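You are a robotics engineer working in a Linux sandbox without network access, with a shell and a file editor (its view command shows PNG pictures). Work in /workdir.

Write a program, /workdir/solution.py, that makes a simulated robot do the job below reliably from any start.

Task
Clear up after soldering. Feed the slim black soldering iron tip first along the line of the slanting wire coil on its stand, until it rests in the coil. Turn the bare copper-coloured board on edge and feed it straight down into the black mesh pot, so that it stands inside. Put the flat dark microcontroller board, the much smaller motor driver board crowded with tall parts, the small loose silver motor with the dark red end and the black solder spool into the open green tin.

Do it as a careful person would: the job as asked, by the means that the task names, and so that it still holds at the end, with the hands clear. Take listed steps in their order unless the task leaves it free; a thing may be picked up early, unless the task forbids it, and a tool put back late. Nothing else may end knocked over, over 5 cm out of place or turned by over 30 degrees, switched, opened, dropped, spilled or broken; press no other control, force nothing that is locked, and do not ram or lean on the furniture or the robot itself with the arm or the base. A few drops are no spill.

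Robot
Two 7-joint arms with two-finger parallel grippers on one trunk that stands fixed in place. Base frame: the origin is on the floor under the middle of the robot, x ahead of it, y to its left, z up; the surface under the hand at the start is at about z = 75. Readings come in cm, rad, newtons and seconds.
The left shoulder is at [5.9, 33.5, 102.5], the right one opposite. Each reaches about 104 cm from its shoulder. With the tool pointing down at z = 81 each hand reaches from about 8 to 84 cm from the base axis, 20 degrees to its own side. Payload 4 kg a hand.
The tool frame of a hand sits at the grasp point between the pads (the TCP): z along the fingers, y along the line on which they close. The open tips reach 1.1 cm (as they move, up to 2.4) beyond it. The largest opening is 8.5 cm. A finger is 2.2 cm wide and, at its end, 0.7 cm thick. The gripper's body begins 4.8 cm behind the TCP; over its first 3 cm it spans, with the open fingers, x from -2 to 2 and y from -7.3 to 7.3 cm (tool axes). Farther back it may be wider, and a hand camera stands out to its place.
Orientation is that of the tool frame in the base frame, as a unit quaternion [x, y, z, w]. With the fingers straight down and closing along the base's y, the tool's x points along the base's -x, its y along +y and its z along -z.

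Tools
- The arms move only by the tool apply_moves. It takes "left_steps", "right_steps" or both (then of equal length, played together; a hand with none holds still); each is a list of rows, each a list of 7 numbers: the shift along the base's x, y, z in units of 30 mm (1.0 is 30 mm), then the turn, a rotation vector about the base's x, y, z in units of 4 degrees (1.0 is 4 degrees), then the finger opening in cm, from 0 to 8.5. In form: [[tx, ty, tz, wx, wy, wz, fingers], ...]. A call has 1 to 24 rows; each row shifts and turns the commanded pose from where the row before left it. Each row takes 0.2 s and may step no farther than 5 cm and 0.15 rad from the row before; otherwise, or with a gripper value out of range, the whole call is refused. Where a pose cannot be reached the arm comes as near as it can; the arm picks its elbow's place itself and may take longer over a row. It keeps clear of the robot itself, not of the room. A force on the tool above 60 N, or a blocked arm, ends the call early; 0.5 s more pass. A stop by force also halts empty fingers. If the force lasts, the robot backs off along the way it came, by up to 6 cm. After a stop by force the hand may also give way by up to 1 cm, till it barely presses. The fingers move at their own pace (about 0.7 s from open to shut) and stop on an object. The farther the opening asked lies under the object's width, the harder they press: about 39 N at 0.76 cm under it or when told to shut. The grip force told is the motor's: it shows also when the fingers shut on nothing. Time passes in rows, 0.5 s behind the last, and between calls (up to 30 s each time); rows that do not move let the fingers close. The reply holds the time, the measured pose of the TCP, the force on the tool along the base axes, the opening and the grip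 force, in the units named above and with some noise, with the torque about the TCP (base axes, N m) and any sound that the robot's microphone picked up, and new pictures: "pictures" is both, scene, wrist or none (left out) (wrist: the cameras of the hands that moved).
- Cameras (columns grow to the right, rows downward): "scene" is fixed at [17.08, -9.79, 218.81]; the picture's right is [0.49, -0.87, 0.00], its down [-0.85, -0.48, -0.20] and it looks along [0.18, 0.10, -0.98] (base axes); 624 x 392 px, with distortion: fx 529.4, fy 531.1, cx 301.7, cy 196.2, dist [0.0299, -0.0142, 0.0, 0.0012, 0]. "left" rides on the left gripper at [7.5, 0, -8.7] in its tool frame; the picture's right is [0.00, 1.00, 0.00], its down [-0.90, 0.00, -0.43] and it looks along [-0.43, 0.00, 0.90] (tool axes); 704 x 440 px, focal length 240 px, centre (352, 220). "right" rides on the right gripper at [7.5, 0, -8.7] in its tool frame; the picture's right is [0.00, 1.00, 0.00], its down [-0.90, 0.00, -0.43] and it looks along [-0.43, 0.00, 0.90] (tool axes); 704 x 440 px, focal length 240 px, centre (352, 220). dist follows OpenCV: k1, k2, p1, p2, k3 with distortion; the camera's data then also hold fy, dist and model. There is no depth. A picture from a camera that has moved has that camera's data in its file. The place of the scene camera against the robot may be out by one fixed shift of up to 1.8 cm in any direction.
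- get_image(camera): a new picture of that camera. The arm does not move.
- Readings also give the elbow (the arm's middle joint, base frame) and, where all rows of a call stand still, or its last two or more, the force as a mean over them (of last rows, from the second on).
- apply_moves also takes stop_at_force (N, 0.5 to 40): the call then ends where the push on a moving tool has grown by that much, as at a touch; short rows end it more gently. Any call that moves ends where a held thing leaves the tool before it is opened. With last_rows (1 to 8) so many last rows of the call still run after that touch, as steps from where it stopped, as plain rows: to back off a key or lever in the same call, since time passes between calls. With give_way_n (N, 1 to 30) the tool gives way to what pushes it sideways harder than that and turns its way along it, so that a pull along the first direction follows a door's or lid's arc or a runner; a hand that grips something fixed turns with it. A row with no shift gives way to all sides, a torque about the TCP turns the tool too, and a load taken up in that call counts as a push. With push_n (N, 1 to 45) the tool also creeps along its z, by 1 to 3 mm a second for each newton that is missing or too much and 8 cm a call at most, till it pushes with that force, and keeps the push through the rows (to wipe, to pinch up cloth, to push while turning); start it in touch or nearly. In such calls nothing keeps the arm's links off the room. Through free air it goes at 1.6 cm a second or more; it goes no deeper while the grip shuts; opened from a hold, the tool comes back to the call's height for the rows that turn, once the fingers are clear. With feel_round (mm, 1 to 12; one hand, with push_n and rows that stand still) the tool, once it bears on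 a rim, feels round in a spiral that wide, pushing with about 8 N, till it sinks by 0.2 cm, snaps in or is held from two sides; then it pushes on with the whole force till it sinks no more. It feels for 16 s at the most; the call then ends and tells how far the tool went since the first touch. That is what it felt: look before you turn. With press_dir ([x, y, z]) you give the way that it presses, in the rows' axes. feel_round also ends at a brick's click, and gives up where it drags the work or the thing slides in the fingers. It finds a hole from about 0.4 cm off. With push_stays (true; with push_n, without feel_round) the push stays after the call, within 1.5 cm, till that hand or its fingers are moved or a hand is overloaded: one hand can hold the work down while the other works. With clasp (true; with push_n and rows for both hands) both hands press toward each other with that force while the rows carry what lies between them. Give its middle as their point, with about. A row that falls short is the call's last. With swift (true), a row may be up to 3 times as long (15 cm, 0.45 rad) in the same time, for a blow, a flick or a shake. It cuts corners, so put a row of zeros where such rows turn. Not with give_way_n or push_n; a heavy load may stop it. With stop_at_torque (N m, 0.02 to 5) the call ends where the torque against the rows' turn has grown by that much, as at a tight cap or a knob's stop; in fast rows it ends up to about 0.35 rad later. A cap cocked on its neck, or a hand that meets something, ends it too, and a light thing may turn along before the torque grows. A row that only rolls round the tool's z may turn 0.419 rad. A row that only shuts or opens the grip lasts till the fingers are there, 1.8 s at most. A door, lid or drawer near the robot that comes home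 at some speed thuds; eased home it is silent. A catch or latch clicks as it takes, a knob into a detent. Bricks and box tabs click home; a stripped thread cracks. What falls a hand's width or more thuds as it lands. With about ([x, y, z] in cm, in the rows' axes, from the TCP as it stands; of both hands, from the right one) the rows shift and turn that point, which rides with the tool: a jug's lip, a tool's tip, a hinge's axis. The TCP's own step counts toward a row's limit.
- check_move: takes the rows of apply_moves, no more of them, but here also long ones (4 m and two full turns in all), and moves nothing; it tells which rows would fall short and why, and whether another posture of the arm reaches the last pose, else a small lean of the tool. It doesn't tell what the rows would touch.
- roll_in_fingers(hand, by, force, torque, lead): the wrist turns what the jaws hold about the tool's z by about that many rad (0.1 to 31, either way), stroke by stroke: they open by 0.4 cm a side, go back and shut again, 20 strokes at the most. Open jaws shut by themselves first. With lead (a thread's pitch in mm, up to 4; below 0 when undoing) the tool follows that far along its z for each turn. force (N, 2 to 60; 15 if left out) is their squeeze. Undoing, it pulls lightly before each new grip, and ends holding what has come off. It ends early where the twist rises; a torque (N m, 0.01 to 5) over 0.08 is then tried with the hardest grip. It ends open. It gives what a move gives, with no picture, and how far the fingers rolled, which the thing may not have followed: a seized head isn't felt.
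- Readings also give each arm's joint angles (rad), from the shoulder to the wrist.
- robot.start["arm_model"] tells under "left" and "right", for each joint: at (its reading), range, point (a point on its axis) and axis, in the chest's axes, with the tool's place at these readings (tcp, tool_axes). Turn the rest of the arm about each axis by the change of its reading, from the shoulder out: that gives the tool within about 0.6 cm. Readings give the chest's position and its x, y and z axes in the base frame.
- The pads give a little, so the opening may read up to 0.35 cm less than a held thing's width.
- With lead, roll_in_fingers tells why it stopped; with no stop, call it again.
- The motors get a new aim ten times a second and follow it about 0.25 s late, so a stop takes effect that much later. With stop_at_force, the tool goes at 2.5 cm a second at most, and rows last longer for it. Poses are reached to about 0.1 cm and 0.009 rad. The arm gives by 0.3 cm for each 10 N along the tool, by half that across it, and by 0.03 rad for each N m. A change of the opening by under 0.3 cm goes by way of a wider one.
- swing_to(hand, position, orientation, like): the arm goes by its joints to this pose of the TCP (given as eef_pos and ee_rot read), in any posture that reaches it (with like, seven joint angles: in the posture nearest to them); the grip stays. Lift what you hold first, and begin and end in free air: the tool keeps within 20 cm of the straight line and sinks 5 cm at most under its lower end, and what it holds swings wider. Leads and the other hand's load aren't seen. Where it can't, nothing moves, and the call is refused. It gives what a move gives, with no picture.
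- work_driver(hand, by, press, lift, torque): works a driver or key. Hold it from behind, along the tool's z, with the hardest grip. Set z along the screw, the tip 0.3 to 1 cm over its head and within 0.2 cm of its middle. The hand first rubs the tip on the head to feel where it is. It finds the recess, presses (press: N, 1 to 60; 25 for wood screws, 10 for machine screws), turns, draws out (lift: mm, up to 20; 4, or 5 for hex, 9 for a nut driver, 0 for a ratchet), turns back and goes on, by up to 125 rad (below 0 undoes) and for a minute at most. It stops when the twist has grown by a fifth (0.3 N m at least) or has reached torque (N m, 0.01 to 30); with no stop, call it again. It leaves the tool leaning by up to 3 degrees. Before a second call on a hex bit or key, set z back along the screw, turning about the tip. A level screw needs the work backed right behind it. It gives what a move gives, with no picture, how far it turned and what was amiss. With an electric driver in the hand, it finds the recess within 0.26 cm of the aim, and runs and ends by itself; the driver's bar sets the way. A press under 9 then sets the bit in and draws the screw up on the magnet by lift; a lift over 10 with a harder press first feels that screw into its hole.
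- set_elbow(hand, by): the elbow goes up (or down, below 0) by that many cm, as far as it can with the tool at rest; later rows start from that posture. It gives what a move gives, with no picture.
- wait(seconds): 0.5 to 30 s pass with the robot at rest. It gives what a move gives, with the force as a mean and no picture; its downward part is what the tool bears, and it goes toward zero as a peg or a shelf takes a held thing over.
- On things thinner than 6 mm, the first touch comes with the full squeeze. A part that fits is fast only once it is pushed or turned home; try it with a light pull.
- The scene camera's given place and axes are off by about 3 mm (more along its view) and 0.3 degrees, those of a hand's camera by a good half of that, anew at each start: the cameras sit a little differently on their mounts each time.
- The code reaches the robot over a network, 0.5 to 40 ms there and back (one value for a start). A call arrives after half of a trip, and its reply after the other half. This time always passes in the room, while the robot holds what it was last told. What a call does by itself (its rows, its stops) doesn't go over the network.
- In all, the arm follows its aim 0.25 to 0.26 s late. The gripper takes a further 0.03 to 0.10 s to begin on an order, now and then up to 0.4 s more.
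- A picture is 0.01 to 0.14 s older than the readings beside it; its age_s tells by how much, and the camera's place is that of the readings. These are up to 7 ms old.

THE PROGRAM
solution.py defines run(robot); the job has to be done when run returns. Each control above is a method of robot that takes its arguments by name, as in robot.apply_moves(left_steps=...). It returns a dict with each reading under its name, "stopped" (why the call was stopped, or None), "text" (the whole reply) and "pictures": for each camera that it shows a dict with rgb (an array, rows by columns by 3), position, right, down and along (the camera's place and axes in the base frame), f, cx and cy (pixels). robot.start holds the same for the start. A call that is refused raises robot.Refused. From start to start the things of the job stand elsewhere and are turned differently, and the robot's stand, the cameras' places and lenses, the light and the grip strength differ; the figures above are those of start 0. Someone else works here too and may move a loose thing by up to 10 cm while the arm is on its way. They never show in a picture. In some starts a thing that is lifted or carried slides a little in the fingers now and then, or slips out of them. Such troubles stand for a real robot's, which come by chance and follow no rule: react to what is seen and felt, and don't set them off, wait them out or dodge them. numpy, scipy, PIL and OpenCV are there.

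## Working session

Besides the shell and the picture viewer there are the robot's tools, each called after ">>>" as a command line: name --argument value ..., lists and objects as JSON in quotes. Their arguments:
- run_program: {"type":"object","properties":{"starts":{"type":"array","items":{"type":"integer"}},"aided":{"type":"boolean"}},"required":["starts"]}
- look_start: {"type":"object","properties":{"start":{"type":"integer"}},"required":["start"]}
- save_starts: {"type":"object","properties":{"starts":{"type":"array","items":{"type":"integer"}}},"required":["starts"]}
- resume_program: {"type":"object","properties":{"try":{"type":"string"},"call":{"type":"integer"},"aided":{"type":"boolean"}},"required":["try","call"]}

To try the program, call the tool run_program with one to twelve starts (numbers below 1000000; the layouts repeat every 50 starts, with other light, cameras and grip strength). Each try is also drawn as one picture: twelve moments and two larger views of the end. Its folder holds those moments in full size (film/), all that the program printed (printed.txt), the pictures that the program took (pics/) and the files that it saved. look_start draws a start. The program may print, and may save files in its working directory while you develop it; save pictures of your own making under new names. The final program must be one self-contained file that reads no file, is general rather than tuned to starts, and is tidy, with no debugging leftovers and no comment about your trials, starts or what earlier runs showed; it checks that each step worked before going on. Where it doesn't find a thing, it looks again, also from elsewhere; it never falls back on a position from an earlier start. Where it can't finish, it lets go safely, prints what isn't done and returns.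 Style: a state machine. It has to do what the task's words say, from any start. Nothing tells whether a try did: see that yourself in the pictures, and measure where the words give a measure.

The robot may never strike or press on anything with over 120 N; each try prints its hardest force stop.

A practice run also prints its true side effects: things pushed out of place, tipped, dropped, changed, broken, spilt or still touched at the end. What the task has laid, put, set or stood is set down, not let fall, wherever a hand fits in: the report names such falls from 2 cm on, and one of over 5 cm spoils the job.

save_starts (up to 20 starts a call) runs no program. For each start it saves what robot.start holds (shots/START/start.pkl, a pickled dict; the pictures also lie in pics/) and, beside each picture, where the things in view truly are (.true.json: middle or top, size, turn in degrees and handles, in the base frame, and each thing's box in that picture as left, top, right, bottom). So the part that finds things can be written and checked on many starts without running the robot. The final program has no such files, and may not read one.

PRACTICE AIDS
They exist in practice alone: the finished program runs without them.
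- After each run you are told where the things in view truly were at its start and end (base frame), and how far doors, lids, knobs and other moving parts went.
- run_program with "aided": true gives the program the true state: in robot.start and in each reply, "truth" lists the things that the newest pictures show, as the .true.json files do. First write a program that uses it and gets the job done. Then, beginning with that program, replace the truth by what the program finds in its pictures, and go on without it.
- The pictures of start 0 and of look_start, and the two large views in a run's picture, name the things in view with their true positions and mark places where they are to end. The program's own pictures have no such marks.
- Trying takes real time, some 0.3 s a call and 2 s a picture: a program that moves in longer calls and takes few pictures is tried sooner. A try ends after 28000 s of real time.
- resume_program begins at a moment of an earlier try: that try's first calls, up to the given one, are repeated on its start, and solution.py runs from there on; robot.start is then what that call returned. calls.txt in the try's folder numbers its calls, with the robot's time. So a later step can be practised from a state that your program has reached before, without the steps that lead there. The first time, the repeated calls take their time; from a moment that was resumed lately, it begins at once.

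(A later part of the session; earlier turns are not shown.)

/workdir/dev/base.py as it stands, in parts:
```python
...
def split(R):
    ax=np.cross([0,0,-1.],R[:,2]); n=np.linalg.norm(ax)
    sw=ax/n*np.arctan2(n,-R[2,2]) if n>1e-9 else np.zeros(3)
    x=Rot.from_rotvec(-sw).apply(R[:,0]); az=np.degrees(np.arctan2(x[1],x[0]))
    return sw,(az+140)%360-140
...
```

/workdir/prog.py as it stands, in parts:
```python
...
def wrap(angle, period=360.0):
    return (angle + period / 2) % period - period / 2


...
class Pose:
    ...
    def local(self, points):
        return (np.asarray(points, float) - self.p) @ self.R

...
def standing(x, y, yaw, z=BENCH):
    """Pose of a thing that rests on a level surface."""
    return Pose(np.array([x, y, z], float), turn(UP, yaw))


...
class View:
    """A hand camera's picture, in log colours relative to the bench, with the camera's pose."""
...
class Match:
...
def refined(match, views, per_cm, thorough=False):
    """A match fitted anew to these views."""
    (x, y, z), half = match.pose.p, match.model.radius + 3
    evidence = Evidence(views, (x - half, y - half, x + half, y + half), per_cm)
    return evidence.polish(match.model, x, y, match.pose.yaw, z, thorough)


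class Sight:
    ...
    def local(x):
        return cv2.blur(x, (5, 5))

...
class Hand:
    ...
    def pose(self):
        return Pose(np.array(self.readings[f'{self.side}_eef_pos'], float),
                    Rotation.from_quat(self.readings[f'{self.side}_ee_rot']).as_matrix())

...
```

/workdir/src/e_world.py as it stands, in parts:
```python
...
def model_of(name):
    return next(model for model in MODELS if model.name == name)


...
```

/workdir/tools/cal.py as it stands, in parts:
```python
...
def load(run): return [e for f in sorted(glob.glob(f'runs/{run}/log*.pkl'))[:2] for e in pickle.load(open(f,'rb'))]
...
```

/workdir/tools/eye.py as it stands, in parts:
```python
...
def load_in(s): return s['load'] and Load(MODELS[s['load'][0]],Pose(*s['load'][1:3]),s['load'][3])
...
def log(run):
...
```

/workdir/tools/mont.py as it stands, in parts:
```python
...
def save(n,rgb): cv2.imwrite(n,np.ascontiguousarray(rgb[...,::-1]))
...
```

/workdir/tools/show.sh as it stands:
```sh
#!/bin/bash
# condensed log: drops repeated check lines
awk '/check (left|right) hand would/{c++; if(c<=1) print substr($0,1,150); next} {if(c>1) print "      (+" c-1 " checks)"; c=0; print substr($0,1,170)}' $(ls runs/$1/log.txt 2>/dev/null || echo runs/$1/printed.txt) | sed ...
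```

>>> run_program --starts '[56,59,64,65,66,67]' --aided true

```text
start 56: the program ran to its end; ended at 480 s after 330 calls; force stops 0; side effects: none; picture: runs/036_start56/film.png
truly, at the start (base frame, cm): cordless soldering iron middle [43.8, -3.8, 75.6], turned -90.0 degrees; iron stand coil top [62.0, -1.0, 76.2], turned -90.0 degrees; copper perfboard middle [43.7, -22.3, 75.1], turned 108.0 degrees; pen pot top [55.3, -32.0, 75.4], turned 54.0 degrees; microcontroller board middle [62.9, 26.9, 75.7], turned 109.0 degrees; battery tin top [48.4, 41.6, 75.4], turned 6.0 degrees; motor driver board middle [43.4, 1.6, 76.4], turned -25.0 degrees; small brushed motor middle [44.6, 30.0, 76.2], turned -69.0 degrees; solder spool middle [47.4, 56.1, 76.7], turned 34.0 degrees; battery tin middle [48.4, 41.6, 77.5], turned 6.0 degrees; iron stand middle [62.0, -3.0, 78.2], turned -90.0 degrees; pen pot middle [55.3, -32.0, 79.9], turned 54.0 degrees; anticlockwise propeller middle [68.9, 63.5, 98.0], turned -90.0 degrees; data cable middle [72.6, -11.2, 75.3]
truly, at the end (base frame, cm): cordless soldering iron middle [61.9, -4.0, 81.1], turned 19.0 degrees; iron stand coil top [61.9, -0.3, 76.2], turned -89.0 degrees; copper perfboard middle [55.4, -33.7, 78.6], turned 0.0 degrees; pen pot top [55.3, -32.0, 75.4], turned 54.0 degrees; microcontroller board middle [44.7, 41.5, 76.1], turned 96.0 degrees; battery tin top [48.4, 41.6, 75.4], turned 6.0 degrees; motor driver board middle [49.6, 45.5, 76.8], turned 99.0 degrees; small brushed motor middle [50.0, 38.3, 76.5], turned 6.0 degrees; solder spool middle [53.3, 42.3, 77.1], turned -22.0 degrees; battery tin middle [48.4, 41.6, 77.5], turned 6.0 degrees; pen pot middle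 [55.3, -32.0, 79.9], turned 54.0 degrees
truly, parts that move: pitch stick turns from 0 (shut) to 24 (open) degrees: 0 at the start, 0 to 0 on the way, 0 at the end; front left motor turns from 0 (shut) to 360 (open) degrees: 0 at the start, 0 to 0 on the way, 0 at the end; transmitter power switch slides from 0 (shut) to 8 (open) mm: 0 at the start, 0 to 0 on the way, 0 at the end; yaw trim slider slides from -8 (shut) to 8 (open) mm: -0 at the start, -0 to -0 on the way, -0 at the end; roll trim slider slides from -8 (shut) to 8 (open) mm: -0 at the start, -0 to -0 on the way, -0 at the end; pitch trim slider slides from -8 (shut) to 8 (open) mm: -0 at the start, -0 to -0 on the way, -0 at the end; roll gimbal turns from 0 (shut) to 24 (open) degrees: -0 at the start, -0 to -0 on the way, -0 at the end; kitchen scale tare button slides from 0 (shut) to 2 (open) mm: -0 at the start, -0 to -0 on the way, -0 at the end
setbacks {'iron': 1} done 6 cpu 106

start 59: the program ran to its end; ended at 533 s after 372 calls; force stops 0; side effects: none; picture: runs/036_start59/film.png
truly, at the start (base frame, cm): cordless soldering iron middle [48.8, -8.8, 75.6], turned -90.0 degrees; iron stand coil top [67.0, -6.0, 76.2], turned -90.0 degrees; copper perfboard middle [52.3, -37.5, 75.1], turned -150.0 degrees; pen pot top [61.3, -20.0, 75.4], turned -141.0 degrees; microcontroller board middle [50.3, 3.5, 75.7], turned 102.0 degrees; battery tin top [62.4, 19.3, 75.4], turned -14.0 degrees; motor driver board middle [59.6, 1.7, 76.4], turned -93.0 degrees; small brushed motor middle [54.4, 43.9, 76.2], turned 10.0 degrees; solder spool middle [77.4, 24.7, 76.7], turned 17.0 degrees; battery tin middle [62.4, 19.3, 77.5], turned -14.0 degrees; pen pot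 middle [61.3, -20.0, 79.9], turned -141.0 degrees; iron stand middle [67.0, -8.0, 78.2], turned -90.0 degrees; anticlockwise propeller middle [73.9, 58.5, 98.0], turned -90.0 degrees; round data plug middle [84.2, 8.2, 77.1], turned -14.0 degrees; front left motor middle [73.9, 58.5, 94.8], turned to 0.0 degrees (shut 0.0, open 360.0)
truly, at the end (base frame, cm): cordless soldering iron middle [66.9, -9.0, 81.1], turned 19.0 degrees; iron stand coil top [66.9, -5.2, 76.2], turned -90.0 degrees; copper perfboard middle [61.3, -21.7, 78.6], turned -179.0 degrees; pen pot top [61.3, -20.0, 75.4], turned -141.0 degrees; microcontroller board middle [66.2, 18.6, 76.1], turned 76.0 degrees; battery tin top [62.4, 19.3, 75.4], turned -14.0 degrees; motor driver board middle [59.4, 15.8, 76.8], turned 164.0 degrees; small brushed motor middle [61.7, 23.5, 76.5], turned -14.0 degrees; solder spool middle [57.7, 20.3, 77.1], turned 6.0 degrees; anticlockwise propeller middle [73.9, 58.5, 98.0], turned -90.0 degrees; pen pot middle [61.3, -20.0, 79.9], turned -141.0 degrees; battery tin middle [62.4, 19.3, 77.5], turned -14.0 degrees
truly, parts that move: front left motor turns from 0 (shut) to 360 (open) degrees: 0 at the start, 0 to 0 on the way, 0 at the end; transmitter power switch slides from 0 (shut) to 8 (open) mm: 0 at the start, 0 to 0 on the way, 0 at the end; yaw trim slider slides from -8 (shut) to 8 (open) mm: -0 at the start, -0 to -0 on the way, -0 at the end; roll trim slider slides from -8 (shut) to 8 (open) mm: -0 at the start, -0 to -0 on the way, -0 at the end; pitch stick turns from 0 (shut) to 24 (open) degrees: 0 at the start, 0 to 0 on the way, 0 at the end; kitchen scale tare button slides from 0 (shut) to 2 (open) mm: -0 at the start, -0 to -0 on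 the way, -0 at the end; sprung minus contact slides from 0 (shut) to 5 (open) mm: -0 at the start, -0 to -0 on the way, -0 at the end; iron power switch slides from 0 (shut) to 6 (open) mm: 0 at the start, 0 to 0 on the way, 0 at the end
setbacks {'controller': 1} done 6 cpu 109

start 64: the program ran to its end; ended at 536 s after 374 calls; force stops 0; side effects: none; picture: runs/036_start64/film.png
truly, at the start (base frame, cm): cordless soldering iron middle [48.8, -8.8, 75.6], turned -90.0 degrees; iron stand coil top [67.0, -6.0, 76.2], turned -90.0 degrees; copper perfboard middle [63.3, -16.7, 75.1], turned -32.0 degrees; pen pot top [56.4, -28.0, 75.4], turned -171.0 degrees; microcontroller board middle [50.2, 3.8, 75.7], turned -100.0 degrees; battery tin top [57.4, 21.8, 75.4], turned -124.0 degrees; motor driver board middle [61.2, 2.6, 76.4], turned -139.0 degrees; small brushed motor middle [58.9, 51.7, 76.2], turned -107.0 degrees; solder spool middle [51.4, 46.5, 76.7], turned -42.0 degrees; pen pot middle [56.4, -28.0, 79.9], turned -171.0 degrees; battery tin middle [57.4, 21.8, 77.5], turned -124.0 degrees; iron stand middle [67.0, -8.0, 78.2], turned -90.0 degrees
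truly, at the end (base frame, cm): cordless soldering iron middle [67.3, -9.1, 81.1], turned 17.0 degrees; iron stand coil top [67.2, -5.3, 76.2], turned -90.0 degrees; copper perfboard middle [56.6, -29.6, 78.6], turned 0.0 degrees; pen pot top [56.4, -28.0, 75.4], turned -171.0 degrees; microcontroller board middle [55.1, 18.6, 76.1], turned -35.0 degrees; battery tin top [57.4, 21.8, 75.4], turned -124.0 degrees; motor driver board middle [55.5, 25.4, 76.8], turned 159.0 degrees; small brushed motor middle [61.9, 21.1, 76.5], turned -125.0 degrees; solder spool middle [60.2, 25.8, 77.1], turned 17.0 degrees; pen pot middle [56.4, -28.0, 79.9], turned -171.0 degrees; anticlockwise propeller middle [73.9, 58.5, 98.0], turned -90.0 degrees; battery tin middle [57.4, 21.8, 77.5], turned -124.0 degrees
truly, parts that move: front right motor turns from 0 (shut) to 360 (open) degrees: -0 at the start, -0 to -0 on the way, -0 at the end; front left motor turns from 0 (shut) to 360 (open) degrees: 0 at the start, 0 to 0 on the way, 0 at the end; transmitter power switch slides from 0 (shut) to 8 (open) mm: 0 at the start, 0 to 0 on the way, 0 at the end; roll trim slider slides from -8 (shut) to 8 (open) mm: -0 at the start, -0 to -0 on the way, -0 at the end; pitch stick turns from 0 (shut) to 24 (open) degrees: 0 at the start, 0 to 0 on the way, 0 at the end; kitchen scale tare button slides from 0 (shut) to 2 (open) mm: -0 at the start, -0 to -0 on the way, -0 at the end; sprung minus contact slides from 0 (shut) to 5 (open) mm: -0 at the start, -0 to -0 on the way, -0 at the end; iron power switch slides from 0 (shut) to 6 (open) mm: 0 at the start, 0 to 0 on the way, 0 at the end
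setbacks {'iron': 1} done 6 cpu 119

start 65: the program ran to its end; ended at 491 s after 326 calls; force stops 0; side effects: none; picture: runs/036_start65/film.png
truly, at the start (base frame, cm): cordless soldering iron middle [48.8, -3.8, 75.6], turned -90.0 degrees; iron stand coil top [67.0, -1.0, 76.2], turned -90.0 degrees; copper perfboard middle [51.5, -11.2, 75.1], turned -2.0 degrees; pen pot top [56.9, -30.2, 75.4], turned 19.0 degrees; microcontroller board middle [48.8, 1.9, 75.7], turned -89.0 degrees; battery tin top [52.4, 33.1, 75.4], turned 4.0 degrees; motor driver board middle [68.9, 14.8, 76.4], turned -137.0 degrees; small brushed motor middle [56.8, 56.0, 76.2], turned 130.0 degrees; solder spool middle [47.6, 52.9, 76.7], turned 118.0 degrees; battery tin middle [52.4, 33.1, 77.5], turned 4.0 degrees; pen pot middle [56.9, -30.2, 79.9], turned 19.0 degrees; iron stand middle [67.0, -3.0, 78.2], turned -90.0 degrees; data cable middle [77.6, -11.2, 75.3]
truly, at the end (base frame, cm): cordless soldering iron middle [67.1, -4.0, 81.1], turned 16.0 degrees; iron stand coil top [67.1, -0.2, 76.2], turned -90.0 degrees; copper perfboard middle [56.9, -32.0, 78.6], turned 1.0 degrees; pen pot top [56.9, -30.2, 75.4], turned 19.0 degrees; microcontroller board middle [48.6, 33.1, 76.1], turned -86.0 degrees; battery tin top [52.4, 33.1, 75.4], turned 4.0 degrees; motor driver board middle [53.5, 29.5, 76.8], turned -72.0 degrees; small brushed motor middle [48.9, 28.0, 76.5], turned -177.0 degrees; solder spool middle [56.8, 33.5, 77.1], turned 117.0 degrees; battery tin middle [52.4, 33.1, 77.5], turned 4.0 degrees; pen pot middle [56.9, -30.2, 79.9], turned 19.0 degrees
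truly, parts that move: front left motor turns from 0 (shut) to 360 (open) degrees: 0 at the start, 0 to 0 on the way, 0 at the end; transmitter power switch slides from 0 (shut) to 8 (open) mm: 0 at the start, 0 to 0 on the way, 0 at the end; roll trim slider slides from -8 (shut) to 8 (open) mm: -0 at the start, -0 to -0 on the way, -0 at the end; pitch stick turns from 0 (shut) to 24 (open) degrees: 0 at the start, 0 to 0 on the way, 0 at the end; kitchen scale tare button slides from 0 (shut) to 2 (open) mm: -0 at the start, -0 to -0 on the way, -0 at the end; sprung minus contact slides from 0 (shut) to 5 (open) mm: -0 at the start, -0 to -0 on the way, -0 at the end; roll gimbal turns from 0 (shut) to 24 (open) degrees: -0 at the start, -0 to -0 on the way, -0 at the end; iron power switch slides from 0 (shut) to 6 (open) mm: 0 at the start, 0 to 0 on the way, 0 at the end
setbacks {'motor': 1} done 6 cpu 118

start 66: the program ran to its end; ended at 448 s after 305 calls; force stops 0; side effects: none; picture: runs/036_start66/film.png
truly, at the start (base frame, cm): cordless soldering iron middle [38.8, -3.8, 75.6], turned -90.0 degrees; iron stand coil top [57.0, -1.0, 76.2], turned -90.0 degrees; copper perfboard middle [39.6, -13.2, 75.1], turned 167.0 degrees; pen pot top [47.0, -24.4, 75.4], turned -124.0 degrees; microcontroller board middle [45.6, 9.2, 75.7], turned -118.0 degrees; battery tin top [43.1, 26.3, 75.4], turned -44.0 degrees; motor driver board middle [57.3, 8.3, 76.4], turned -5.0 degrees; small brushed motor middle [57.2, 24.1, 76.2], turned -127.0 degrees; solder spool middle [55.0, 44.7, 76.7], turned 68.0 degrees; pen pot middle [47.0, -24.4, 79.9], turned -124.0 degrees; battery tin middle [43.1, 26.3, 77.5], turned -44.0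 degrees; iron stand middle [57.0, -3.0, 78.2], turned -90.0 degrees; anticlockwise propeller middle [63.9, 63.5, 98.0], turned -90.0 degrees; front left motor middle [63.9, 63.5, 94.8], turned to 0.0 degrees (shut 0.0, open 360.0); data cable middle [67.6, -11.2, 75.3]; clockwise propeller middle [84.1, 38.4, 98.0], turned -90.0 degrees
truly, at the end (base frame, cm): cordless soldering iron middle [56.9, -3.8, 81.1], turned 17.0 degrees; iron stand coil top [56.9, 0.0, 76.2], turned -90.0 degrees; copper perfboard middle [47.2, -26.1, 78.7], turned -180.0 degrees; pen pot top [47.0, -24.4, 75.4], turned -124.0 degrees; microcontroller board middle [45.7, 23.6, 76.1], turned -134.0 degrees; battery tin top [43.1, 26.3, 75.4], turned -44.0 degrees; motor driver board middle [39.4, 24.6, 76.8], turned 34.0 degrees; small brushed motor middle [44.7, 30.2, 76.5], turned -45.0 degrees; solder spool middle [39.4, 29.9, 77.1], turned 24.0 degrees; pen pot middle [47.0, -24.4, 79.9], turned -124.0 degrees; anticlockwise propeller middle [63.9, 63.5, 98.0], turned -90.0 degrees; battery tin middle [43.1, 26.3, 77.5], turned -44.0 degrees; front left motor middle [63.9, 63.5, 94.8], turned to 0.0 degrees (shut 0.0, open 360.0); earphone splitter middle [66.6, 37.4, 75.3], turned 165.0 degrees
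truly, parts that move: front left motor turns from 0 (shut) to 360 (open) degrees: 0 at the start, 0 to 0 on the way, 0 at the end; front right motor turns from 0 (shut) to 360 (open) degrees: -0 at the start, -0 to -0 on the way, -0 at the end; transmitter power switch slides from 0 (shut) to 8 (open) mm: 0 at the start, 0 to 0 on the way, 0 at the end; yaw trim slider slides from -8 (shut) to 8 (open) mm: -0 at the start, -0 to -0 on the way, -0 at the end; roll trim slider slides from -8 (shut) to 8 (open) mm: -0 at the start, -0 to -0 on the way, -0 at the end; pitch stick turns from 0 (shut) to 24 (open) degrees: 0 at the start, 0 to 0 on the way, 0 at the end; roll gimbal turns from 0 (shut) to 24 (open) degrees: -0 at the start, -0 to -0 on the way, -0 at the end; kitchen scale tare button slides from 0 (shut) to 2 (open) mm: -0 at the start, -0 to -0 on the way, -0 at the end
setbacks {} done 6 cpu 98

start 67: the program ran to its end; ended at 612 s after 414 calls; force stops 0; side effects: none; picture: runs/036_start67/film.png
truly, at the start (base frame, cm): cordless soldering iron middle [43.8, -3.8, 75.6], turned -90.0 degrees; iron stand coil top [62.0, -1.0, 76.2], turned -90.0 degrees; copper perfboard middle [59.7, -13.6, 75.1], turned 135.0 degrees; pen pot top [45.7, -32.7, 75.4], turned -37.0 degrees; microcontroller board middle [49.6, -10.5, 75.7], turned 17.0 degrees; battery tin top [51.1, 24.9, 75.4], turned -173.0 degrees; motor driver board middle [53.4, -1.6, 76.4], turned 109.0 degrees; small brushed motor middle [69.2, 29.0, 76.2], turned -77.0 degrees; solder spool middle [45.9, 56.7, 76.7], turned 171.0 degrees; battery tin middle [51.1, 24.9, 77.5], turned -173.0 degrees; iron stand middle [62.0, -3.0, 78.2], turned -90.0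 degrees; pen pot middle [45.7, -32.7, 79.9], turned -37.0 degrees; data cable middle [72.6, -11.2, 75.3]; usb plug middle [77.3, -6.2, 75.4], turned 17.0 degrees; earphone splitter middle [71.6, 37.4, 75.3], turned 165.0 degrees; transmitter power switch middle [79.6, 18.9, 81.0], slid to 0.0 (shut 0.0, open 0.8)
truly, at the end (base frame, cm): cordless soldering iron middle [62.0, -4.1, 81.1], turned 17.0 degrees; iron stand coil top [62.0, -0.3, 76.2], turned -90.0 degrees; copper perfboard middle [45.7, -34.4, 78.6], turned 180.0 degrees; pen pot top [45.7, -32.7, 75.4], turned -37.0 degrees; microcontroller board middle [46.9, 24.8, 76.1], turned 98.0 degrees; battery tin top [51.1, 24.9, 75.4], turned -173.0 degrees; motor driver board middle [52.8, 29.1, 76.8], turned 105.0 degrees; small brushed motor middle [53.4, 21.5, 76.5], turned -173.0 degrees; solder spool middle [56.2, 25.5, 77.1], turned 145.0 degrees; pen pot middle [45.7, -32.7, 79.9], turned -37.0 degrees; battery tin middle [51.1, 24.9, 77.5], turned -173.0 degrees
truly, parts that move: transmitter power switch slides from 0 (shut) to 8 (open) mm: 0 at the start, 0 to 0 on the way, 0 at the end; front left motor turns from 0 (shut) to 360 (open) degrees: 0 at the start, 0 to 0 on the way, 0 at the end; pitch stick turns from 0 (shut) to 24 (open) degrees: 0 at the start, 0 to 0 on the way, 0 at the end; roll trim slider slides from -8 (shut) to 8 (open) mm: -0 at the start, -0 to -0 on the way, -0 at the end; yaw trim slider slides from -8 (shut) to 8 (open) mm: -0 at the start, -0 to -0 on the way, -0 at the end; kitchen scale tare button slides from 0 (shut) to 2 (open) mm: -0 at the start, -0 to -0 on the way, -0 at the end; sprung minus contact slides from 0 (shut) to 5 (open) mm: -0 at the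 start, -0 to -0 on the way, -0 at the end; test button slides from 0 (shut) to 3 (open) mm: -0 at the start, -0 to -0 on the way, -0 at the end
setbacks {'board': 2} done 6 cpu 117
```

```bash
cd /workdir; cp prog.py dev/prog_036.py; cat > tools/setb.sh <<'E'
#!/bin/bash
# setbacks and oddities of a batch
for d in runs/$1_*; do echo "== $d"; grep -B${2:-4} -A1 -E "^(controller|spool|driver|motor|iron|board|survey):" $d/log.txt | grep -v "check " | cut -c1-140 | sed -e 's/stopped in row [0-9]* ([a-z]* hand): the force on the tool change[d ]*/STOP /'; grep -E "WRIST|lean|covered" $d/log.txt | cut -c1-60 | tr '\n' ';' | tr -s ' '; echo; done
E
chmod +x tools/setb.sh; tools/setb.sh 036
```

```text
== runs/036_start56
   [121] spot r2.5 v1 iron#4 0.71 seen 0.96 [43.69 -3.89 75.  ] 1 err [-0.11 -0.09] 0.6
   TRUTH cordless soldering iron [43.8, -3.8, 75.6] -> [52.9, -4.2, 75.6] -80.0 90
   [126] fingers left -0.10 w0.0 g22.9 F[-0.5, -0.2, 0.5] p[42.44 -3.89 77.72] z[ 0.17 -0.   -0.99] az1
   [127] fingers left 2.80 w2.77 g0.0 F[0.2, -1.1, -0.3] p[42.44 -3.89 77.72] z[ 0.17 -0.   -0.99] az1
iron: the fingers missed the iron
[127] recover iron/iron t=171.2 cpu=73
 [218] lean 16.172565460619264;
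== runs/036_start59
   [242] in_place tin False
   [245] spot r2.5 v1 tin#0 0.95 seen 0.81 [62.49 19.57 75.  ] 166 err [0.09 0.27] 0.0
   [248] in_place tin False
   [251] spot r2.5 v1 tin#0 0.92 seen 0.82 [62.36 19.44 75.  ] 168 err [-0.04  0.14] 1.8
controller: the controller finds no way down into the tin
[251] recover controller/controller t=364.5 cpu=89
 [218] lean 18.273548294892315; [367] covered True;
== runs/036_start64
   [116] spot r2.5 v1 iron#4 0.62 seen 0.95 [48.82 -8.95 75.  ] 0 err [-2.08  0.15] -2.6
   TRUTH cordless soldering iron [50.9, -9.1, 75.6] -> [58.2, -10.5, 75.6] -80.0 90
   [121] fingers left -0.10 w0.01 g23.3 F[0.5, -0.4, -0.3] p[47.83 -8.94 77.64] z[-0. -0. -1.] az0
   [122] fingers left 2.80 w2.78 g0.0 F[0.8, -0.6, -0.8] p[47.82 -8.94 77.64] z[-0. -0. -1.] az0
iron: the fingers missed the iron
[122] recover iron/iron t=159.6 cpu=74
 [264] lean 17.44811130813745; [366] covered True; [369] covered True;
== runs/036_start65
   [286] 425.4 left STOP p[53.49, 19.63, 78.17] F[0.5, 0.7, 0.3] w2.28
   TRUTH small brushed motor [54.1, 19.9, 76.2] -> [54.4, 19.8, 76.1] 148.0 22
   [287] fingers left 2.88 w2.83 g0.0 F[0.3, 0.4, 0.2] p[53.58 19.7  78.16] z[ 0.26  0.08 -0.96] az59
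   [291] spot r2.5 v1 motor#7 0.86 seen 0.97 [54.4  19.77 75.  ] 147 err [ 0.1  -0.03] -1.4
motor: no grasp has room
[291] recover motor/motor t=430.8 cpu=105
 [190] lean 15.269737439609578;
== runs/036_start66
 [190] lean 17.933382962377266;
== runs/036_start67
   [178] HELD board off [-0.06 -0.01  0.04] -0.1 w 4.88 z 77.8
[178] hand_over board/board t=260.9 cpu=77
   [180] HELD board off [-3.71 -3.57  4.26] 8.7 w 3.73 z 81.1
   [180] 266.0 left stopped in row 12 (left hand): the held thing left the tool; p[50.16, -8.7, 83.52] F[1.4, 0.6, 0.0] w3.73
board: the board left the fingers
[180] recover board/board t=266.0 cpu=80
--
   TRUTH microcontroller board [49.6, -10.5, 75.7] -> [50.2, -10.7, 75.7] 18.0 0
   [206] fingers left 4.30 w4.45 g2.4 F[0.4, -1.5, 11.0] p[ 49.78 -10.51  78.43] z[ 0.02 -0.01 -1.  ] az-73
   TRUTH copper perfboard [53.3, -7.5, 76.3] -> [53.6, -7.4, 75.8] -162.0 17
   [207] fingers left 7.40 w7.43 g0.0 F[0.3, -0.1, 0.0] p[ 49.77 -10.53  78.42] z[ 0.02 -0.01 -1.  ] az-73
board: the fingers missed the controller
[207] recover board/controller t=303.2 cpu=83
 [306] lean 16.27319087236907;
```

```bash
cd /workdir; tools/show.sh 036_start67 | awk '/hand_over/{f=1} f{print; n++} n>62{exit}' | cut -c1-150; echo; tools/show.sh 036_start59 | awk '/take_part controller/{f=1} f{print; n++} n>24{exit}' | cut -c1-150;  grep "survey tin" runs/036_start59/log.txt; echo; tools/show.sh 036_start65 | awk '/move_aside motor/{f=1} f{print; n++} n>28{exit}' | cut -c1-150
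```

```text
[178] hand_over board/board t=260.9 cpu=77
   [180] HELD board off [-3.71 -3.57  4.26] 8.7 w 3.73 z 81.1
   [180] 266.0 left stopped in row 12 (left hand): the held thing left the tool; p[50.16, -8.7, 83.52] F[1.4, 0.6, 0.0] w3.73
board: the board left the fingers
[180] recover board/board t=266.0 cpu=80
[181] find_lost board/board t=267.7 cpu=80
   [194] spot r3 v2 board#1 0.94 seen 0.99 [53.62 -7.1  75.  ] 16 err [-0.08  0.  ] -0.5
[194] move_aside board/controller t=284.5 cpu=81
   [197] spot r2.5 v1 controller#5 0.53 seen 0.97 [ 49.59 -10.58  75.  ] 17 err [-0.01 -0.08] -0.5
   [200] spot r2.5 v1 controller#5 0.63 seen 0.96 [ 49.59 -10.44  75.  ] 17 err [-0.01  0.06] -0.2
   [205] 299.7 left STOP p[49.52, -10.22, 77.5] F[-0.6, -0.6, 0.6] w7.45
   TRUTH copper perfboard [53.7, -7.1, 75.7] -> [53.3, -7.5, 76.3] -162.0 0
   TRUTH microcontroller board [49.6, -10.5, 75.7] -> [50.2, -10.7, 75.7] 18.0 0
   [206] fingers left 4.30 w4.45 g2.4 F[0.4, -1.5, 11.0] p[ 49.78 -10.51  78.43] z[ 0.02 -0.01 -1.  ] az-73
   TRUTH copper perfboard [53.3, -7.5, 76.3] -> [53.6, -7.4, 75.8] -162.0 17
   [207] fingers left 7.40 w7.43 g0.0 F[0.3, -0.1, 0.0] p[ 49.77 -10.53  78.42] z[ 0.02 -0.01 -1.  ] az-73
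board: the fingers missed the controller
[207] recover board/controller t=303.2 cpu=83
[208] move_aside board/driver t=305.0 cpu=83
   [211] spot r2.5 v1 driver#6 0.71 seen 0.97 [53.45 -1.86 75.  ] 108 err [ 0.05 -0.26] -1.1
   [214] spot r2.5 v1 driver#6 0.73 seen 0.96 [53.41 -1.72 75.  ] 111 err [ 0.01 -0.12] 2.0
   TRUTH motor driver board [53.4, -1.6, 76.4] -> [53.6, -1.4, 76.4] 120.0 2
   [222] fingers left 1.00 w1.99 g33.3 F[0.1, -0.2, 2.7] p[53.15 -1.03 77.74] z[-0. -0. -1.] az-69
   [223] HELD driver off [-0.16 -0.28 -0.08] 2.8 w 1.99 z 81.3
   [227] 330.2 left STOP p[49.55, 2.67, 77.73] F[0.6, -0.2, 0.1] w1.99
   [228] fingers left 2.59 w2.55 g0.1 F[0.3, -0.3, 0.6] p[49.54  2.68 77.74] z[ 0.01 -0.01 -1.  ] az-60
   [232] spot r2.5 v1 driver#6 0.73 seen 0.97 [50.17  2.1  75.  ] 128 err [ 0.17 -0.2 ] -1.1
[232] move_aside board/board t=335.1 cpu=87
   [235] spot r2.5 v1 board#1 0.95 seen 0.97 [53.5  -7.43 75.  ] 17 err [-0.1  -0.03] -1.4
   [238] spot r2.5 v1 board#1 0.87 seen 0.97 [53.36 -7.43 75.  ] 17 err [-0.24 -0.03] -0.5
   [245] 352.5 left STOP p[53.94, -7.31, 76.8] F[-0.7, -0.1, 0.7] w7.36
   [246] fingers left 5.30 w6.61 g40.8 F[-1.0, 0.1, 3.9] p[53.95 -7.3  77.03] z[ 0.33  0.1  -0.94] az17
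   [247] HELD board off [ 0.51 -0.03 -0.6 ] 16.8 w 6.61 z 81.1
   [251] 365.3 left STOP p[52.54, -22.41, 77.06] F[0.4, 0.1, 1.2] w6.61
   TRUTH copper perfboard [52.2, -22.2, 75.8] -> [52.1, -22.2, 75.1] 150.0 0
   [252] fingers left 7.21 w7.28 g0.1 F[0.1, -0.1, 0.4] p[ 52.54 -22.41  77.06] z[ 0.3  -0.17 -0.94] az-30
   [256] spot r2.5 v1 board#1 0.98 seen 0.97 [ 52.14 -22.16  75.  ] 150 err [0.04 0.04] 0.2
[256] take_board board/board t=370.3 cpu=89
   [259] spot r2.5 v1 board#1 0.99 seen 0.97 [ 52.16 -22.21  75.  ] 150 err [ 0.06 -0.01] 0.1
   [262] spot r2.5 v1 board#1 0.99 seen 0.97 [ 52.12 -22.22  75.  ] 150 err [ 0.02 -0.02] 0.1
   [267] 385.5 left STOP p[51.91, -22.6, 77.23] F[-0.1, 0.6, 1.5] w5.67
   [268] fingers left 3.70 w4.93 g40.8 F[-0.2, -0.2, 1.9] p[ 51.96 -22.6   77.39] z[-0.17 -0.3  -0.94] az-120
   [269] HELD board off [-0.05 -0.05 -0.06] -0.1 w 4.94 z 77.8
[269] hand_over board/board t=388.4 cpu=90
   [279] fingers right 0.00 w0.14 g34.0 F[0.2, -0.1, 0.5] p[ 49.91 -13.54  84.45] z[-0.    0.77 -0.64] az0
   [280] HELD board off [0.01 0.01 0.09] 0.1 w 0.14 z 81.5
   [280] fingers left 6.41 w6.48 g0.0 F[0.7, 0.0, -1.1] p[49.87 -8.9  83.61] z[ 0.   -0.86 -0.51] az-90
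[281] feed_board board/board t=409.0 cpu=92
   [287] spot r2.5 v1 pot#2 0.60 seen 0.80 [ 45.75 -32.62  75.  ] 2 err [0.05 0.08] -0.1
   [293] 431.9 right stopped in row 19 (right hand): the force on the tool change p[45.67, -33.08, 83.27] F[0.1, 0.0, 1.0] w0.14
   [294] fingers right 0.78 w0.82 g0.1 F[0.4, 0.2, -0.4] p[ 45.7  -33.1   83.29] z[-0.   -0.08 -1.  ] az-0
   TRUTH copper perfboard [45.6, -33.3, 78.7] -> [45.6, -34.1, 78.7] 180.0 83
   TRUTH copper perfboard [45.6, -34.1, 78.7] -> [45.7, -34.4, 78.6] 180.0 77
[297] check_board board/board t=439.4 cpu=93
   [306] spot r2.5 v3 pot#2 0.55 seen 0.99 [ 45.69 -32.57  75.  ] 3 err [-0.01  0.13] -0.1
   [306] lean 16.27319087236907
[306] take_part controller/controller t=448.4 cpu=95
   [311] spot r2.5 v1 controller#5 0.57 seen 0.97 [ 50.19 -10.7   75.  ] 17 err [-0.01  0.  ] -0.7
   [314] spot r2.5 v1 controller#5 0.55 seen 0.96 [ 50.2  -10.62  75.  ] 17 err [-0.    0.08] -0.8
   [321] fingers left 4.30 w5.56 g41.0 F[-0.2, 1.0, 2.8] p[ 50.15 -10.32  77.16] z[-0. -0. -1.] az-73
   [322] HELD controller off [0.05 0.06 0.04] -0.1 w 5.56 z 81.2
[322] place_part controller/controller t=472.4 cpu=96
   [324] HELD controller off [0.01 0.04 0.33] 0.7 w 5.48 z 81.2

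[218] take_part controller/controller t=325.6 cpu=84
   [223] spot r2.5 v1 controller#5 0.80 seen 0.97 [50.29  3.45 75.  ] 102 err [-0.01 -0.05] 0.4
   [226] spot r2.5 v1 controller#5 0.73 seen 0.96 [50.27  3.34 75.  ] 103 err [-0.03 -0.16] 1.0
   [232] fingers left 4.30 w5.49 g26.9 F[-0.2, -1.0, 1.3] p[50.    3.34 77.24] z[-0. -0. -1.] az13
   [233] HELD controller off [-0.06 -0.02  0.03] -0.1 w 5.49 z 81.2
[233] place_part controller/controller t=347.4 cpu=86
   [236] in_place tin False
   [239] spot r2.5 v1 tin#0 0.96 seen 0.80 [62.48 19.51 75.  ] 166 err [0.08 0.21] -0.0
   [242] in_place tin False
   [245] spot r2.5 v1 tin#0 0.95 seen 0.81 [62.49 19.57 75.  ] 166 err [0.09 0.27] 0.0
   [248] in_place tin False
   [251] spot r2.5 v1 tin#0 0.92 seen 0.82 [62.36 19.44 75.  ] 168 err [-0.04  0.14] 1.8
controller: the controller finds no way down into the tin
[251] recover controller/controller t=364.5 cpu=89
   [258] 374.5 left STOP p[63.79, 33.99, 77.28] F[0.9, 0.2, 0.4] w5.49
   [259] fingers left 6.09 w6.09 g0.1 F[0.3, -0.4, 0.8] p[63.72 33.92 77.28] z[-0.01  0.   -1.  ] az-0
[260] take_part controller/controller t=378.3 cpu=90
   [263] spot r2.5 v1 controller#5 0.79 seen 0.97 [64.05 33.92 75.  ] 90 err [ 0.05 -0.08] 0.7
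   [266] spot r2.5 v1 controller#5 0.75 seen 0.96 [63.86 34.05 75.  ] 89 err [-0.14  0.05] -0.0
   [270] fingers left 4.30 w5.53 g26.9 F[1.0, 0.8, 2.4] p[63.65 34.07 77.22] z[ 0.   -0.01 -1.  ] az-1
   [271] HELD controller off [0.25 0.05 0.01] -0.1 w 5.53 z 81.2
[271] place_part controller/controller t=391.6 cpu=91
   [274] in_place tin False
   [277] spot r2.5 v1 tin#0 0.95 seen 0.82 [62.49 19.52 75.  ] 166 err [0.09 0.22] -0.1
   [280] in_place tin True
   survey tin#0 0.83 seen 1.00 [62.34 19.17 75.  ] 166 err [-0.06 -0.13] 0.2

[267] move_aside motor/motor t=391.4 cpu=99
   [270] spot r2.5 v1 motor#7 0.77 seen 0.97 [56.73 56.07 75.  ] 130 err [-0.07  0.07] 0.4
   [273] spot r2.5 v1 motor#7 0.77 seen 0.97 [56.79 56.   75.  ] 131 err [-0.01  0.  ] 0.8
   [279] fingers left 1.10 w2.28 g27.8 F[-0.2, 0.2, 3.2] p[56.1  55.95 78.16] z[ 0.27  0.   -0.96] az40
   [280] HELD motor off [ 0.01 -0.05  0.02] 5.9 w 2.28 z 81.2
   [286] 425.4 left STOP p[53.49, 19.63, 78.17] F[0.5, 0.7, 0.3] w2.28
   TRUTH small brushed motor [54.1, 19.9, 76.2] -> [54.4, 19.8, 76.1] 148.0 22
   [287] fingers left 2.88 w2.83 g0.0 F[0.3, 0.4, 0.2] p[53.58 19.7  78.16] z[ 0.26  0.08 -0.96] az59
   [291] spot r2.5 v1 motor#7 0.86 seen 0.97 [54.4  19.77 75.  ] 147 err [ 0.1  -0.03] -1.4
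motor: no grasp has room
[291] recover motor/motor t=430.8 cpu=105
[292] take_part motor/motor t=436.0 cpu=108
   [295] spot r2.5 v1 motor#7 0.65 seen 0.95 [54.47 19.91 75.  ] 147 err [0.17 0.11] -0.7
   [298] spot r2.5 v1 motor#7 0.56 seen 0.93 [54.61 20.17 75.  ] 138 err [0.31 0.37] -10.2
   [305] fingers left 1.10 w2.33 g28.0 F[0.1, 0.2, 1.2] p[55.21 20.11 78.2 ] z[-0.26 -0.03 -0.96] az47
   [306] HELD motor off [-0.35  0.08  0.1 ] 22.0 w 2.33 z 81.3
[306] place_part motor/motor t=460.4 cpu=112
   [309] in_place tin True
   [313] 471.5 left STOP p[49.17, 28.71, 78.59] F[0.6, -0.2, -0.6] w2.33
   [314] fingers left 2.93 w2.97 g0.0 F[-0.9, -0.2, -0.9] p[49.17 28.71 78.59] z[-0.16 -0.21 -0.96] az93
[315] check_part motor/motor t=475.4 cpu=113
   [318] spot r2.5 v1 tin#0 0.85 seen 0.97 [52.4  33.05 75.  ] 4 err [ 0.   -0.05] 0.2
   [318] spot r3.5 v1 motor#7 0.52 seen 0.97 [48.9  27.89 75.4 ] -176 err [ 0.   -0.11] 0.6
[318] review motor/motor t=476.6 cpu=114
   [321] spot r2.5 v1 tin#0 0.85 seen 0.97 [52.46 33.01 75.  ] 4 err [ 0.06 -0.09] 0.2
   [321] spot r3.5 v1 controller#5 0.54 seen 0.97 [48.62 33.07 75.4 ] -85 err [ 0.02 -0.03] 0.7
   [321] spot r3.5 v1 spool#8 0.65 seen 0.97 [56.85 33.44 75.4 ] 6 err [ 0.05 -0.06] 0.2
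   [321] spot r3.5 v1 driver#6 0.67 seen 0.97 [53.52 29.65 75.4 ] -73 err [0.02 0.15] -0.6
   [321] spot r3.5 v1 motor#7 0.54 seen 0.97 [48.95 27.87 75.4 ] -176 err [ 0.05 -0.13] 0.9
```

```bash
cd /workdir; sed -n 1,118p src/b_models.py; cat > tools/tinb.py <<'E'
from tools.eye import *
import glob
def views(runs,tags):
    for r in runs:
        L=[e for f in sorted(glob.glob(r+'/log*.pkl')) for e in pickle.load(open(f,'rb'))]
        for e in L:
            if e['tag'] in tags and 'battery tin' in e['truth']:
                pic=dict(e['pic']); pic['rgb']=cv2.imdecode(pic['png'],1)
                yield r,e,View(pic,Pose(*e['mount']),e['colour'],e['width'],load_in(e))
if __name__=='__main__':
    out=[]
    for r,e,v in views(sorted(glob.glob('runs/03[356]_*')),('place_part','check_part')):
        t=e['truth']['battery tin']; P=standing(*t['centre'][:2],t['yaw'])
        m=refined(Match(model_of('tin'),P,1),[v],12); d=P.local(m.pose.p)[:2]; c=P.local(v.pose.p)
        out.append([*c,*d,wrap(m.pose.yaw-P.yaw),m.score,m.seen,e['load'] is not None,int(r.split('start')[1])])
    out=np.array(out); np.save('/tmp/tinb.npy',out)
    for ld in (0,1):
        o=out[out[:,7]==ld]; print(ld,len(o),'rms',o[:,3:6].std(0),'mean',o[:,3:6].mean(0),'max',abs(o[:,3:6]).max(0))
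        for k in (0,1): print('  slope',np.polyfit(o[:,k]/(o[:,2]-5),o[:,3+k],1))
    print(out[np.hypot(out[:,3],out[:,4])>0.3])
E
python3 -m tools.tinb
```

```text
# ---------------------------------------------------------------- what the things look like

@dataclass(frozen=True)
class Mark:
    """Points, at one height in a thing's own frame, where a cue is expected (or ruled out)."""
    cue: str
    z: float
    points: np.ndarray
    weight: float = 1.0
    normals: np.ndarray = None                  # directions across an edge, in rad
    absent: bool = False


def segment(a, b, spacing=0.12):
    count = max(2, int(np.linalg.norm(np.subtract(b, a)) / spacing))
    return np.linspace(a, b, count)


def edges(z, lines, weight=1.0, absent=False):
    parts = [segment(a, b) for a, b in lines]
    normals = [np.full(len(p), np.arctan2(*(p[-1] - p[0])[::-1]) + np.pi / 2) for p in parts]
    return Mark('edge', z, np.vstack(parts), weight, np.concatenate(normals), absent)


def outline(x, y, corner=0.0):
    """The sides of a rectangle with these half sizes."""
    a, b = x - corner, y - corner
    return [((-a, y), (a, y)), ((-a, -y), (a, -y)), ((x, -b), (x, b)), ((-x, -b), (-x, b))]


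def circle(radius, spacing=0.12):
    angles = np.linspace(0, 2 * np.pi, max(6, int(2 * np.pi * radius / spacing)), endpoint=False)
    return radius * np.column_stack([np.cos(angles), np.sin(angles)])


def rings(z, radii, weight=1.0):
    points = np.vstack([circle(r) for r in radii])
    return Mark('edge', z, points, weight, np.arctan2(points[:, 1], points[:, 0]))


def patch(cue, z, boxes, weight=1.0, absent=False):
    """A cue that fills boxes given as (x0, x1, y0, y1)."""
    points = []
    for x0, x1, y0, y1 in boxes:
        spacing = max(0.12, np.sqrt((x1 - x0) * (y1 - y0) / 600))
        xs, ys = (np.linspace(a, b, max(1, round((b - a) / spacing)) + 1) for a, b in ((x0, x1), (y0, y1)))
        points += itertools.product(xs, ys)
    return Mark(cue, z, np.array(points), weight, absent=absent)


def stroke(cue, z, lines, weight=1.0, absent=False):
    return Mark(cue, z, np.vstack([segment(a, b) for a, b in lines]), weight, absent=absent)


def border(cue, z, x, y, weight=1.0, absent=False):
    return stroke(cue, z, outline(x, y), weight, absent)


def hoop(cue, z, radii, weight=1.0, absent=False):
    return Mark(cue, z, np.vstack([circle(r) for r in radii]), weight, absent=absent)


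@dataclass(frozen=True, eq=False)
class Model:
    """A thing in one of its resting positions; its frame is under its middle, on the surface."""
    name: str
    size: tuple
    marks: tuple
    period: float                               # turn after which it looks the same; 0 if round
    sure: float                                 # score from which a match counts
    round: bool = False
    tumbled: bool = False                       # whether it only comes to lie like this by a fall

    @property
    def radius(self):
        return max(np.linalg.norm(m.points, axis=1).max() for m in self.marks)


COIL_SLANT = 55.0
COIL_AXIS = np.array([np.cos(np.radians(COIL_SLANT)), 0.0, np.sin(np.radians(COIL_SLANT))])
COIL_SEAT = np.array([-1.89, 0.0, 1.2])         # where the tip comes to rest, in the stand's frame
COIL_LENGTH = 5.7
COIL_MOUTH = COIL_SEAT + COIL_LENGTH * COIL_AXIS


def coil_slice(z, half):
    x = COIL_SEAT[0] + (z - COIL_SEAT[2]) / np.tan(np.radians(COIL_SLANT))
    return patch('brass', z, [(x - half, x + half, -half, half)], 0.6)


def blade_edges(z, side):
    """The leading or trailing edges of the drone's propeller, which reaches out over the bench."""
    widths = ((1.8, 0.5), (4.0, 0.9), (5.8, 1.15), (7.5, 1.05), (9.4, 0.72), (11.0, 0.25))
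    return edges(z, [((end * a[0], end * side * a[1]), (end * b[0], end * side * b[1]))
                     for end in (1, -1) for a, b in zip(widths, widths[1:])])


MODELS = [
    Model('tin', (17.0, 13.0, 5.0), (
        edges(5.0, outline(8.4, 6.4, 0.8)),
        patch('green', 3.5, [(-8, 8, -6, 6)]),
        border('green', 5.0, 8.0, 6.0),
        border('green', 5.0, 9.1, 7.1, absent=True)), 180, 0.55),
    Model('board', (5.0, 6.6, 0.16), (
        edges(0.16, outline(2.5, 3.3)),
        patch('copper', 0.16, [(-2.3, 2.3, -3.1, 3.1)]),
        border('copper', 0.16, 2.3, 3.1),
        border('copper', 0.16, 2.9, 3.7, 2, absent=True)), 180, 0.6),
    Model('pot', (8.0, 8.0, 9.8), (
        rings(9.8, (3.72, 4.0), 3),
        rings(0.3, (3.75, 3.95)),
        hoop('coloured', 9.8, (3.86,), 2, absent=True)), 0, 0.33, round=True),
    Model('stand', (6.0, 3.0, 6.4), (
        edges(0.3, outline(3.0, 1.5)),
        coil_slice(2.05, 0.4), coil_slice(3.5, 0.5), coil_slice(5.0, 0.6),
        border('brass', 3.5, 3.4, 2.2, 2, absent=True)), 360, 0.55),
    Model('iron', (12.5, 1.3, 1.3), (
0 5 rms [0. 0. 0.] mean [0. 0. 0.] max [0. 0. 0.]
  slope [0. 0.]
  slope [0. 0.]
numpy/_core/_methods.py:222: RuntimeWarning: Degrees of freedom <= 0 for slice
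  ret = _var(a, axis=axis, dtype=dtype, out=out, ddof=ddof,
numpy/_core/_methods.py:180: RuntimeWarning: invalid value encountered in divide
  arrmean = um.true_divide(arrmean, div, out=arrmean,
numpy/_core/_methods.py:211: RuntimeWarning: invalid value encountered in divide
  ret = um.true_divide(
/workdir/tools/tinb.py:18: RuntimeWarning: Mean of empty slice.
  o=out[out[:,7]==ld]; print(ld,len(o),'rms',o[:,3:6].std(0),'mean',o[:,3:6].mean(0),'max',abs(o[:,3:6]).max(0))
numpy/_core/_methods.py:136: RuntimeWarning: invalid value encountered in divide
  ret = um.true_divide(
Traceback (most recent call last):
  File "/workdir/tools/tinb.py", line 18, in <module>
    o=out[out[:,7]==ld]; print(ld,len(o),'rms',o[:,3:6].std(0),'mean',o[:,3:6].mean(0),'max',abs(o[:,3:6]).max(0))
                                                                                             ~~~~~~~~~~~~~~~~~^^^
ValueError: zero-size array to reduction operation maximum which has no identity
```

```bash
cd /workdir && ls && ls src tools runs | head -120 && wc -l src/*.py && cat build.sh
```

```text
build.sh
dev
pics
prog.py
runs
shots
solution.py
src
start0
tools
v
runs:
003_start0
004_start0
005_start0
006_start0
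007_start0
008_start15
009_start15
010_start15
011_start13
012_start15
013_start14
013_start2
013_start21
013_start28
013_start33
013_start9
014_start2
014_start21
014_start33
014_start9
015_start0
015_start2
016_start2
017_start2
018_start2
019_start2
020_start2
021_start2
022_start2
023_start2
024_start2
025_start2
026_start1
026_start3
026_start4
026_start5
027_start52
027_start57
027_start58
027_start62
027_start72
027_start80
027_start84
027_start87
028_start72
029_start132
029_start32
029_start82
030_start132
030_start32
031_start130
031_start180
031_start230
031_start80
032_start132
032_start182
032_start82
033_start52
033_start57
033_start61
033_start62
033_start70
033_start72
034_start72
035_start102
035_start122
035_start56
035_start59
035_start60
035_start63
036_start56
036_start59
036_start64
036_start65
036_start66
036_start67

src:
a_head.py
b2_shapes.py
b_models.py
c_vision.py
d_arm.py
e_world.py
f_job.py
z_dev.py

tools:
ba.py
c1.py
c2.py
cal.py
dat.py
e1.py
e2.py
e3.py
ed.py
eye.py
g1.py
g2.py
g3.py
g4.py
g5.py
geo.py
ik.py
lay.py
lay2.py
m1.py
m2.py
mem.py
mont.py
odd.py
odd2.py
p1.py
p2.py
p3.py
p4.py
plan.py
pp.py
   121 src/a_head.py
   184 src/b2_shapes.py
   210 src/b_models.py
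   398 src/c_vision.py
   184 src/d_arm.py
   340 src/e_world.py
   704 src/f_job.py
   104 src/z_dev.py
  2245 total
#!/bin/bash
cd /workdir/src
cat a_head.py b_models.py b2_shapes.py c_vision.py d_arm.py e_world.py f_job.py > ../prog.py
if [ "$1" = final ]; then cp ../prog.py ../solution.py; else cat ../prog.py z_dev.py > ../solution.py; fi
cd .. && python3 -c "import solution"
```

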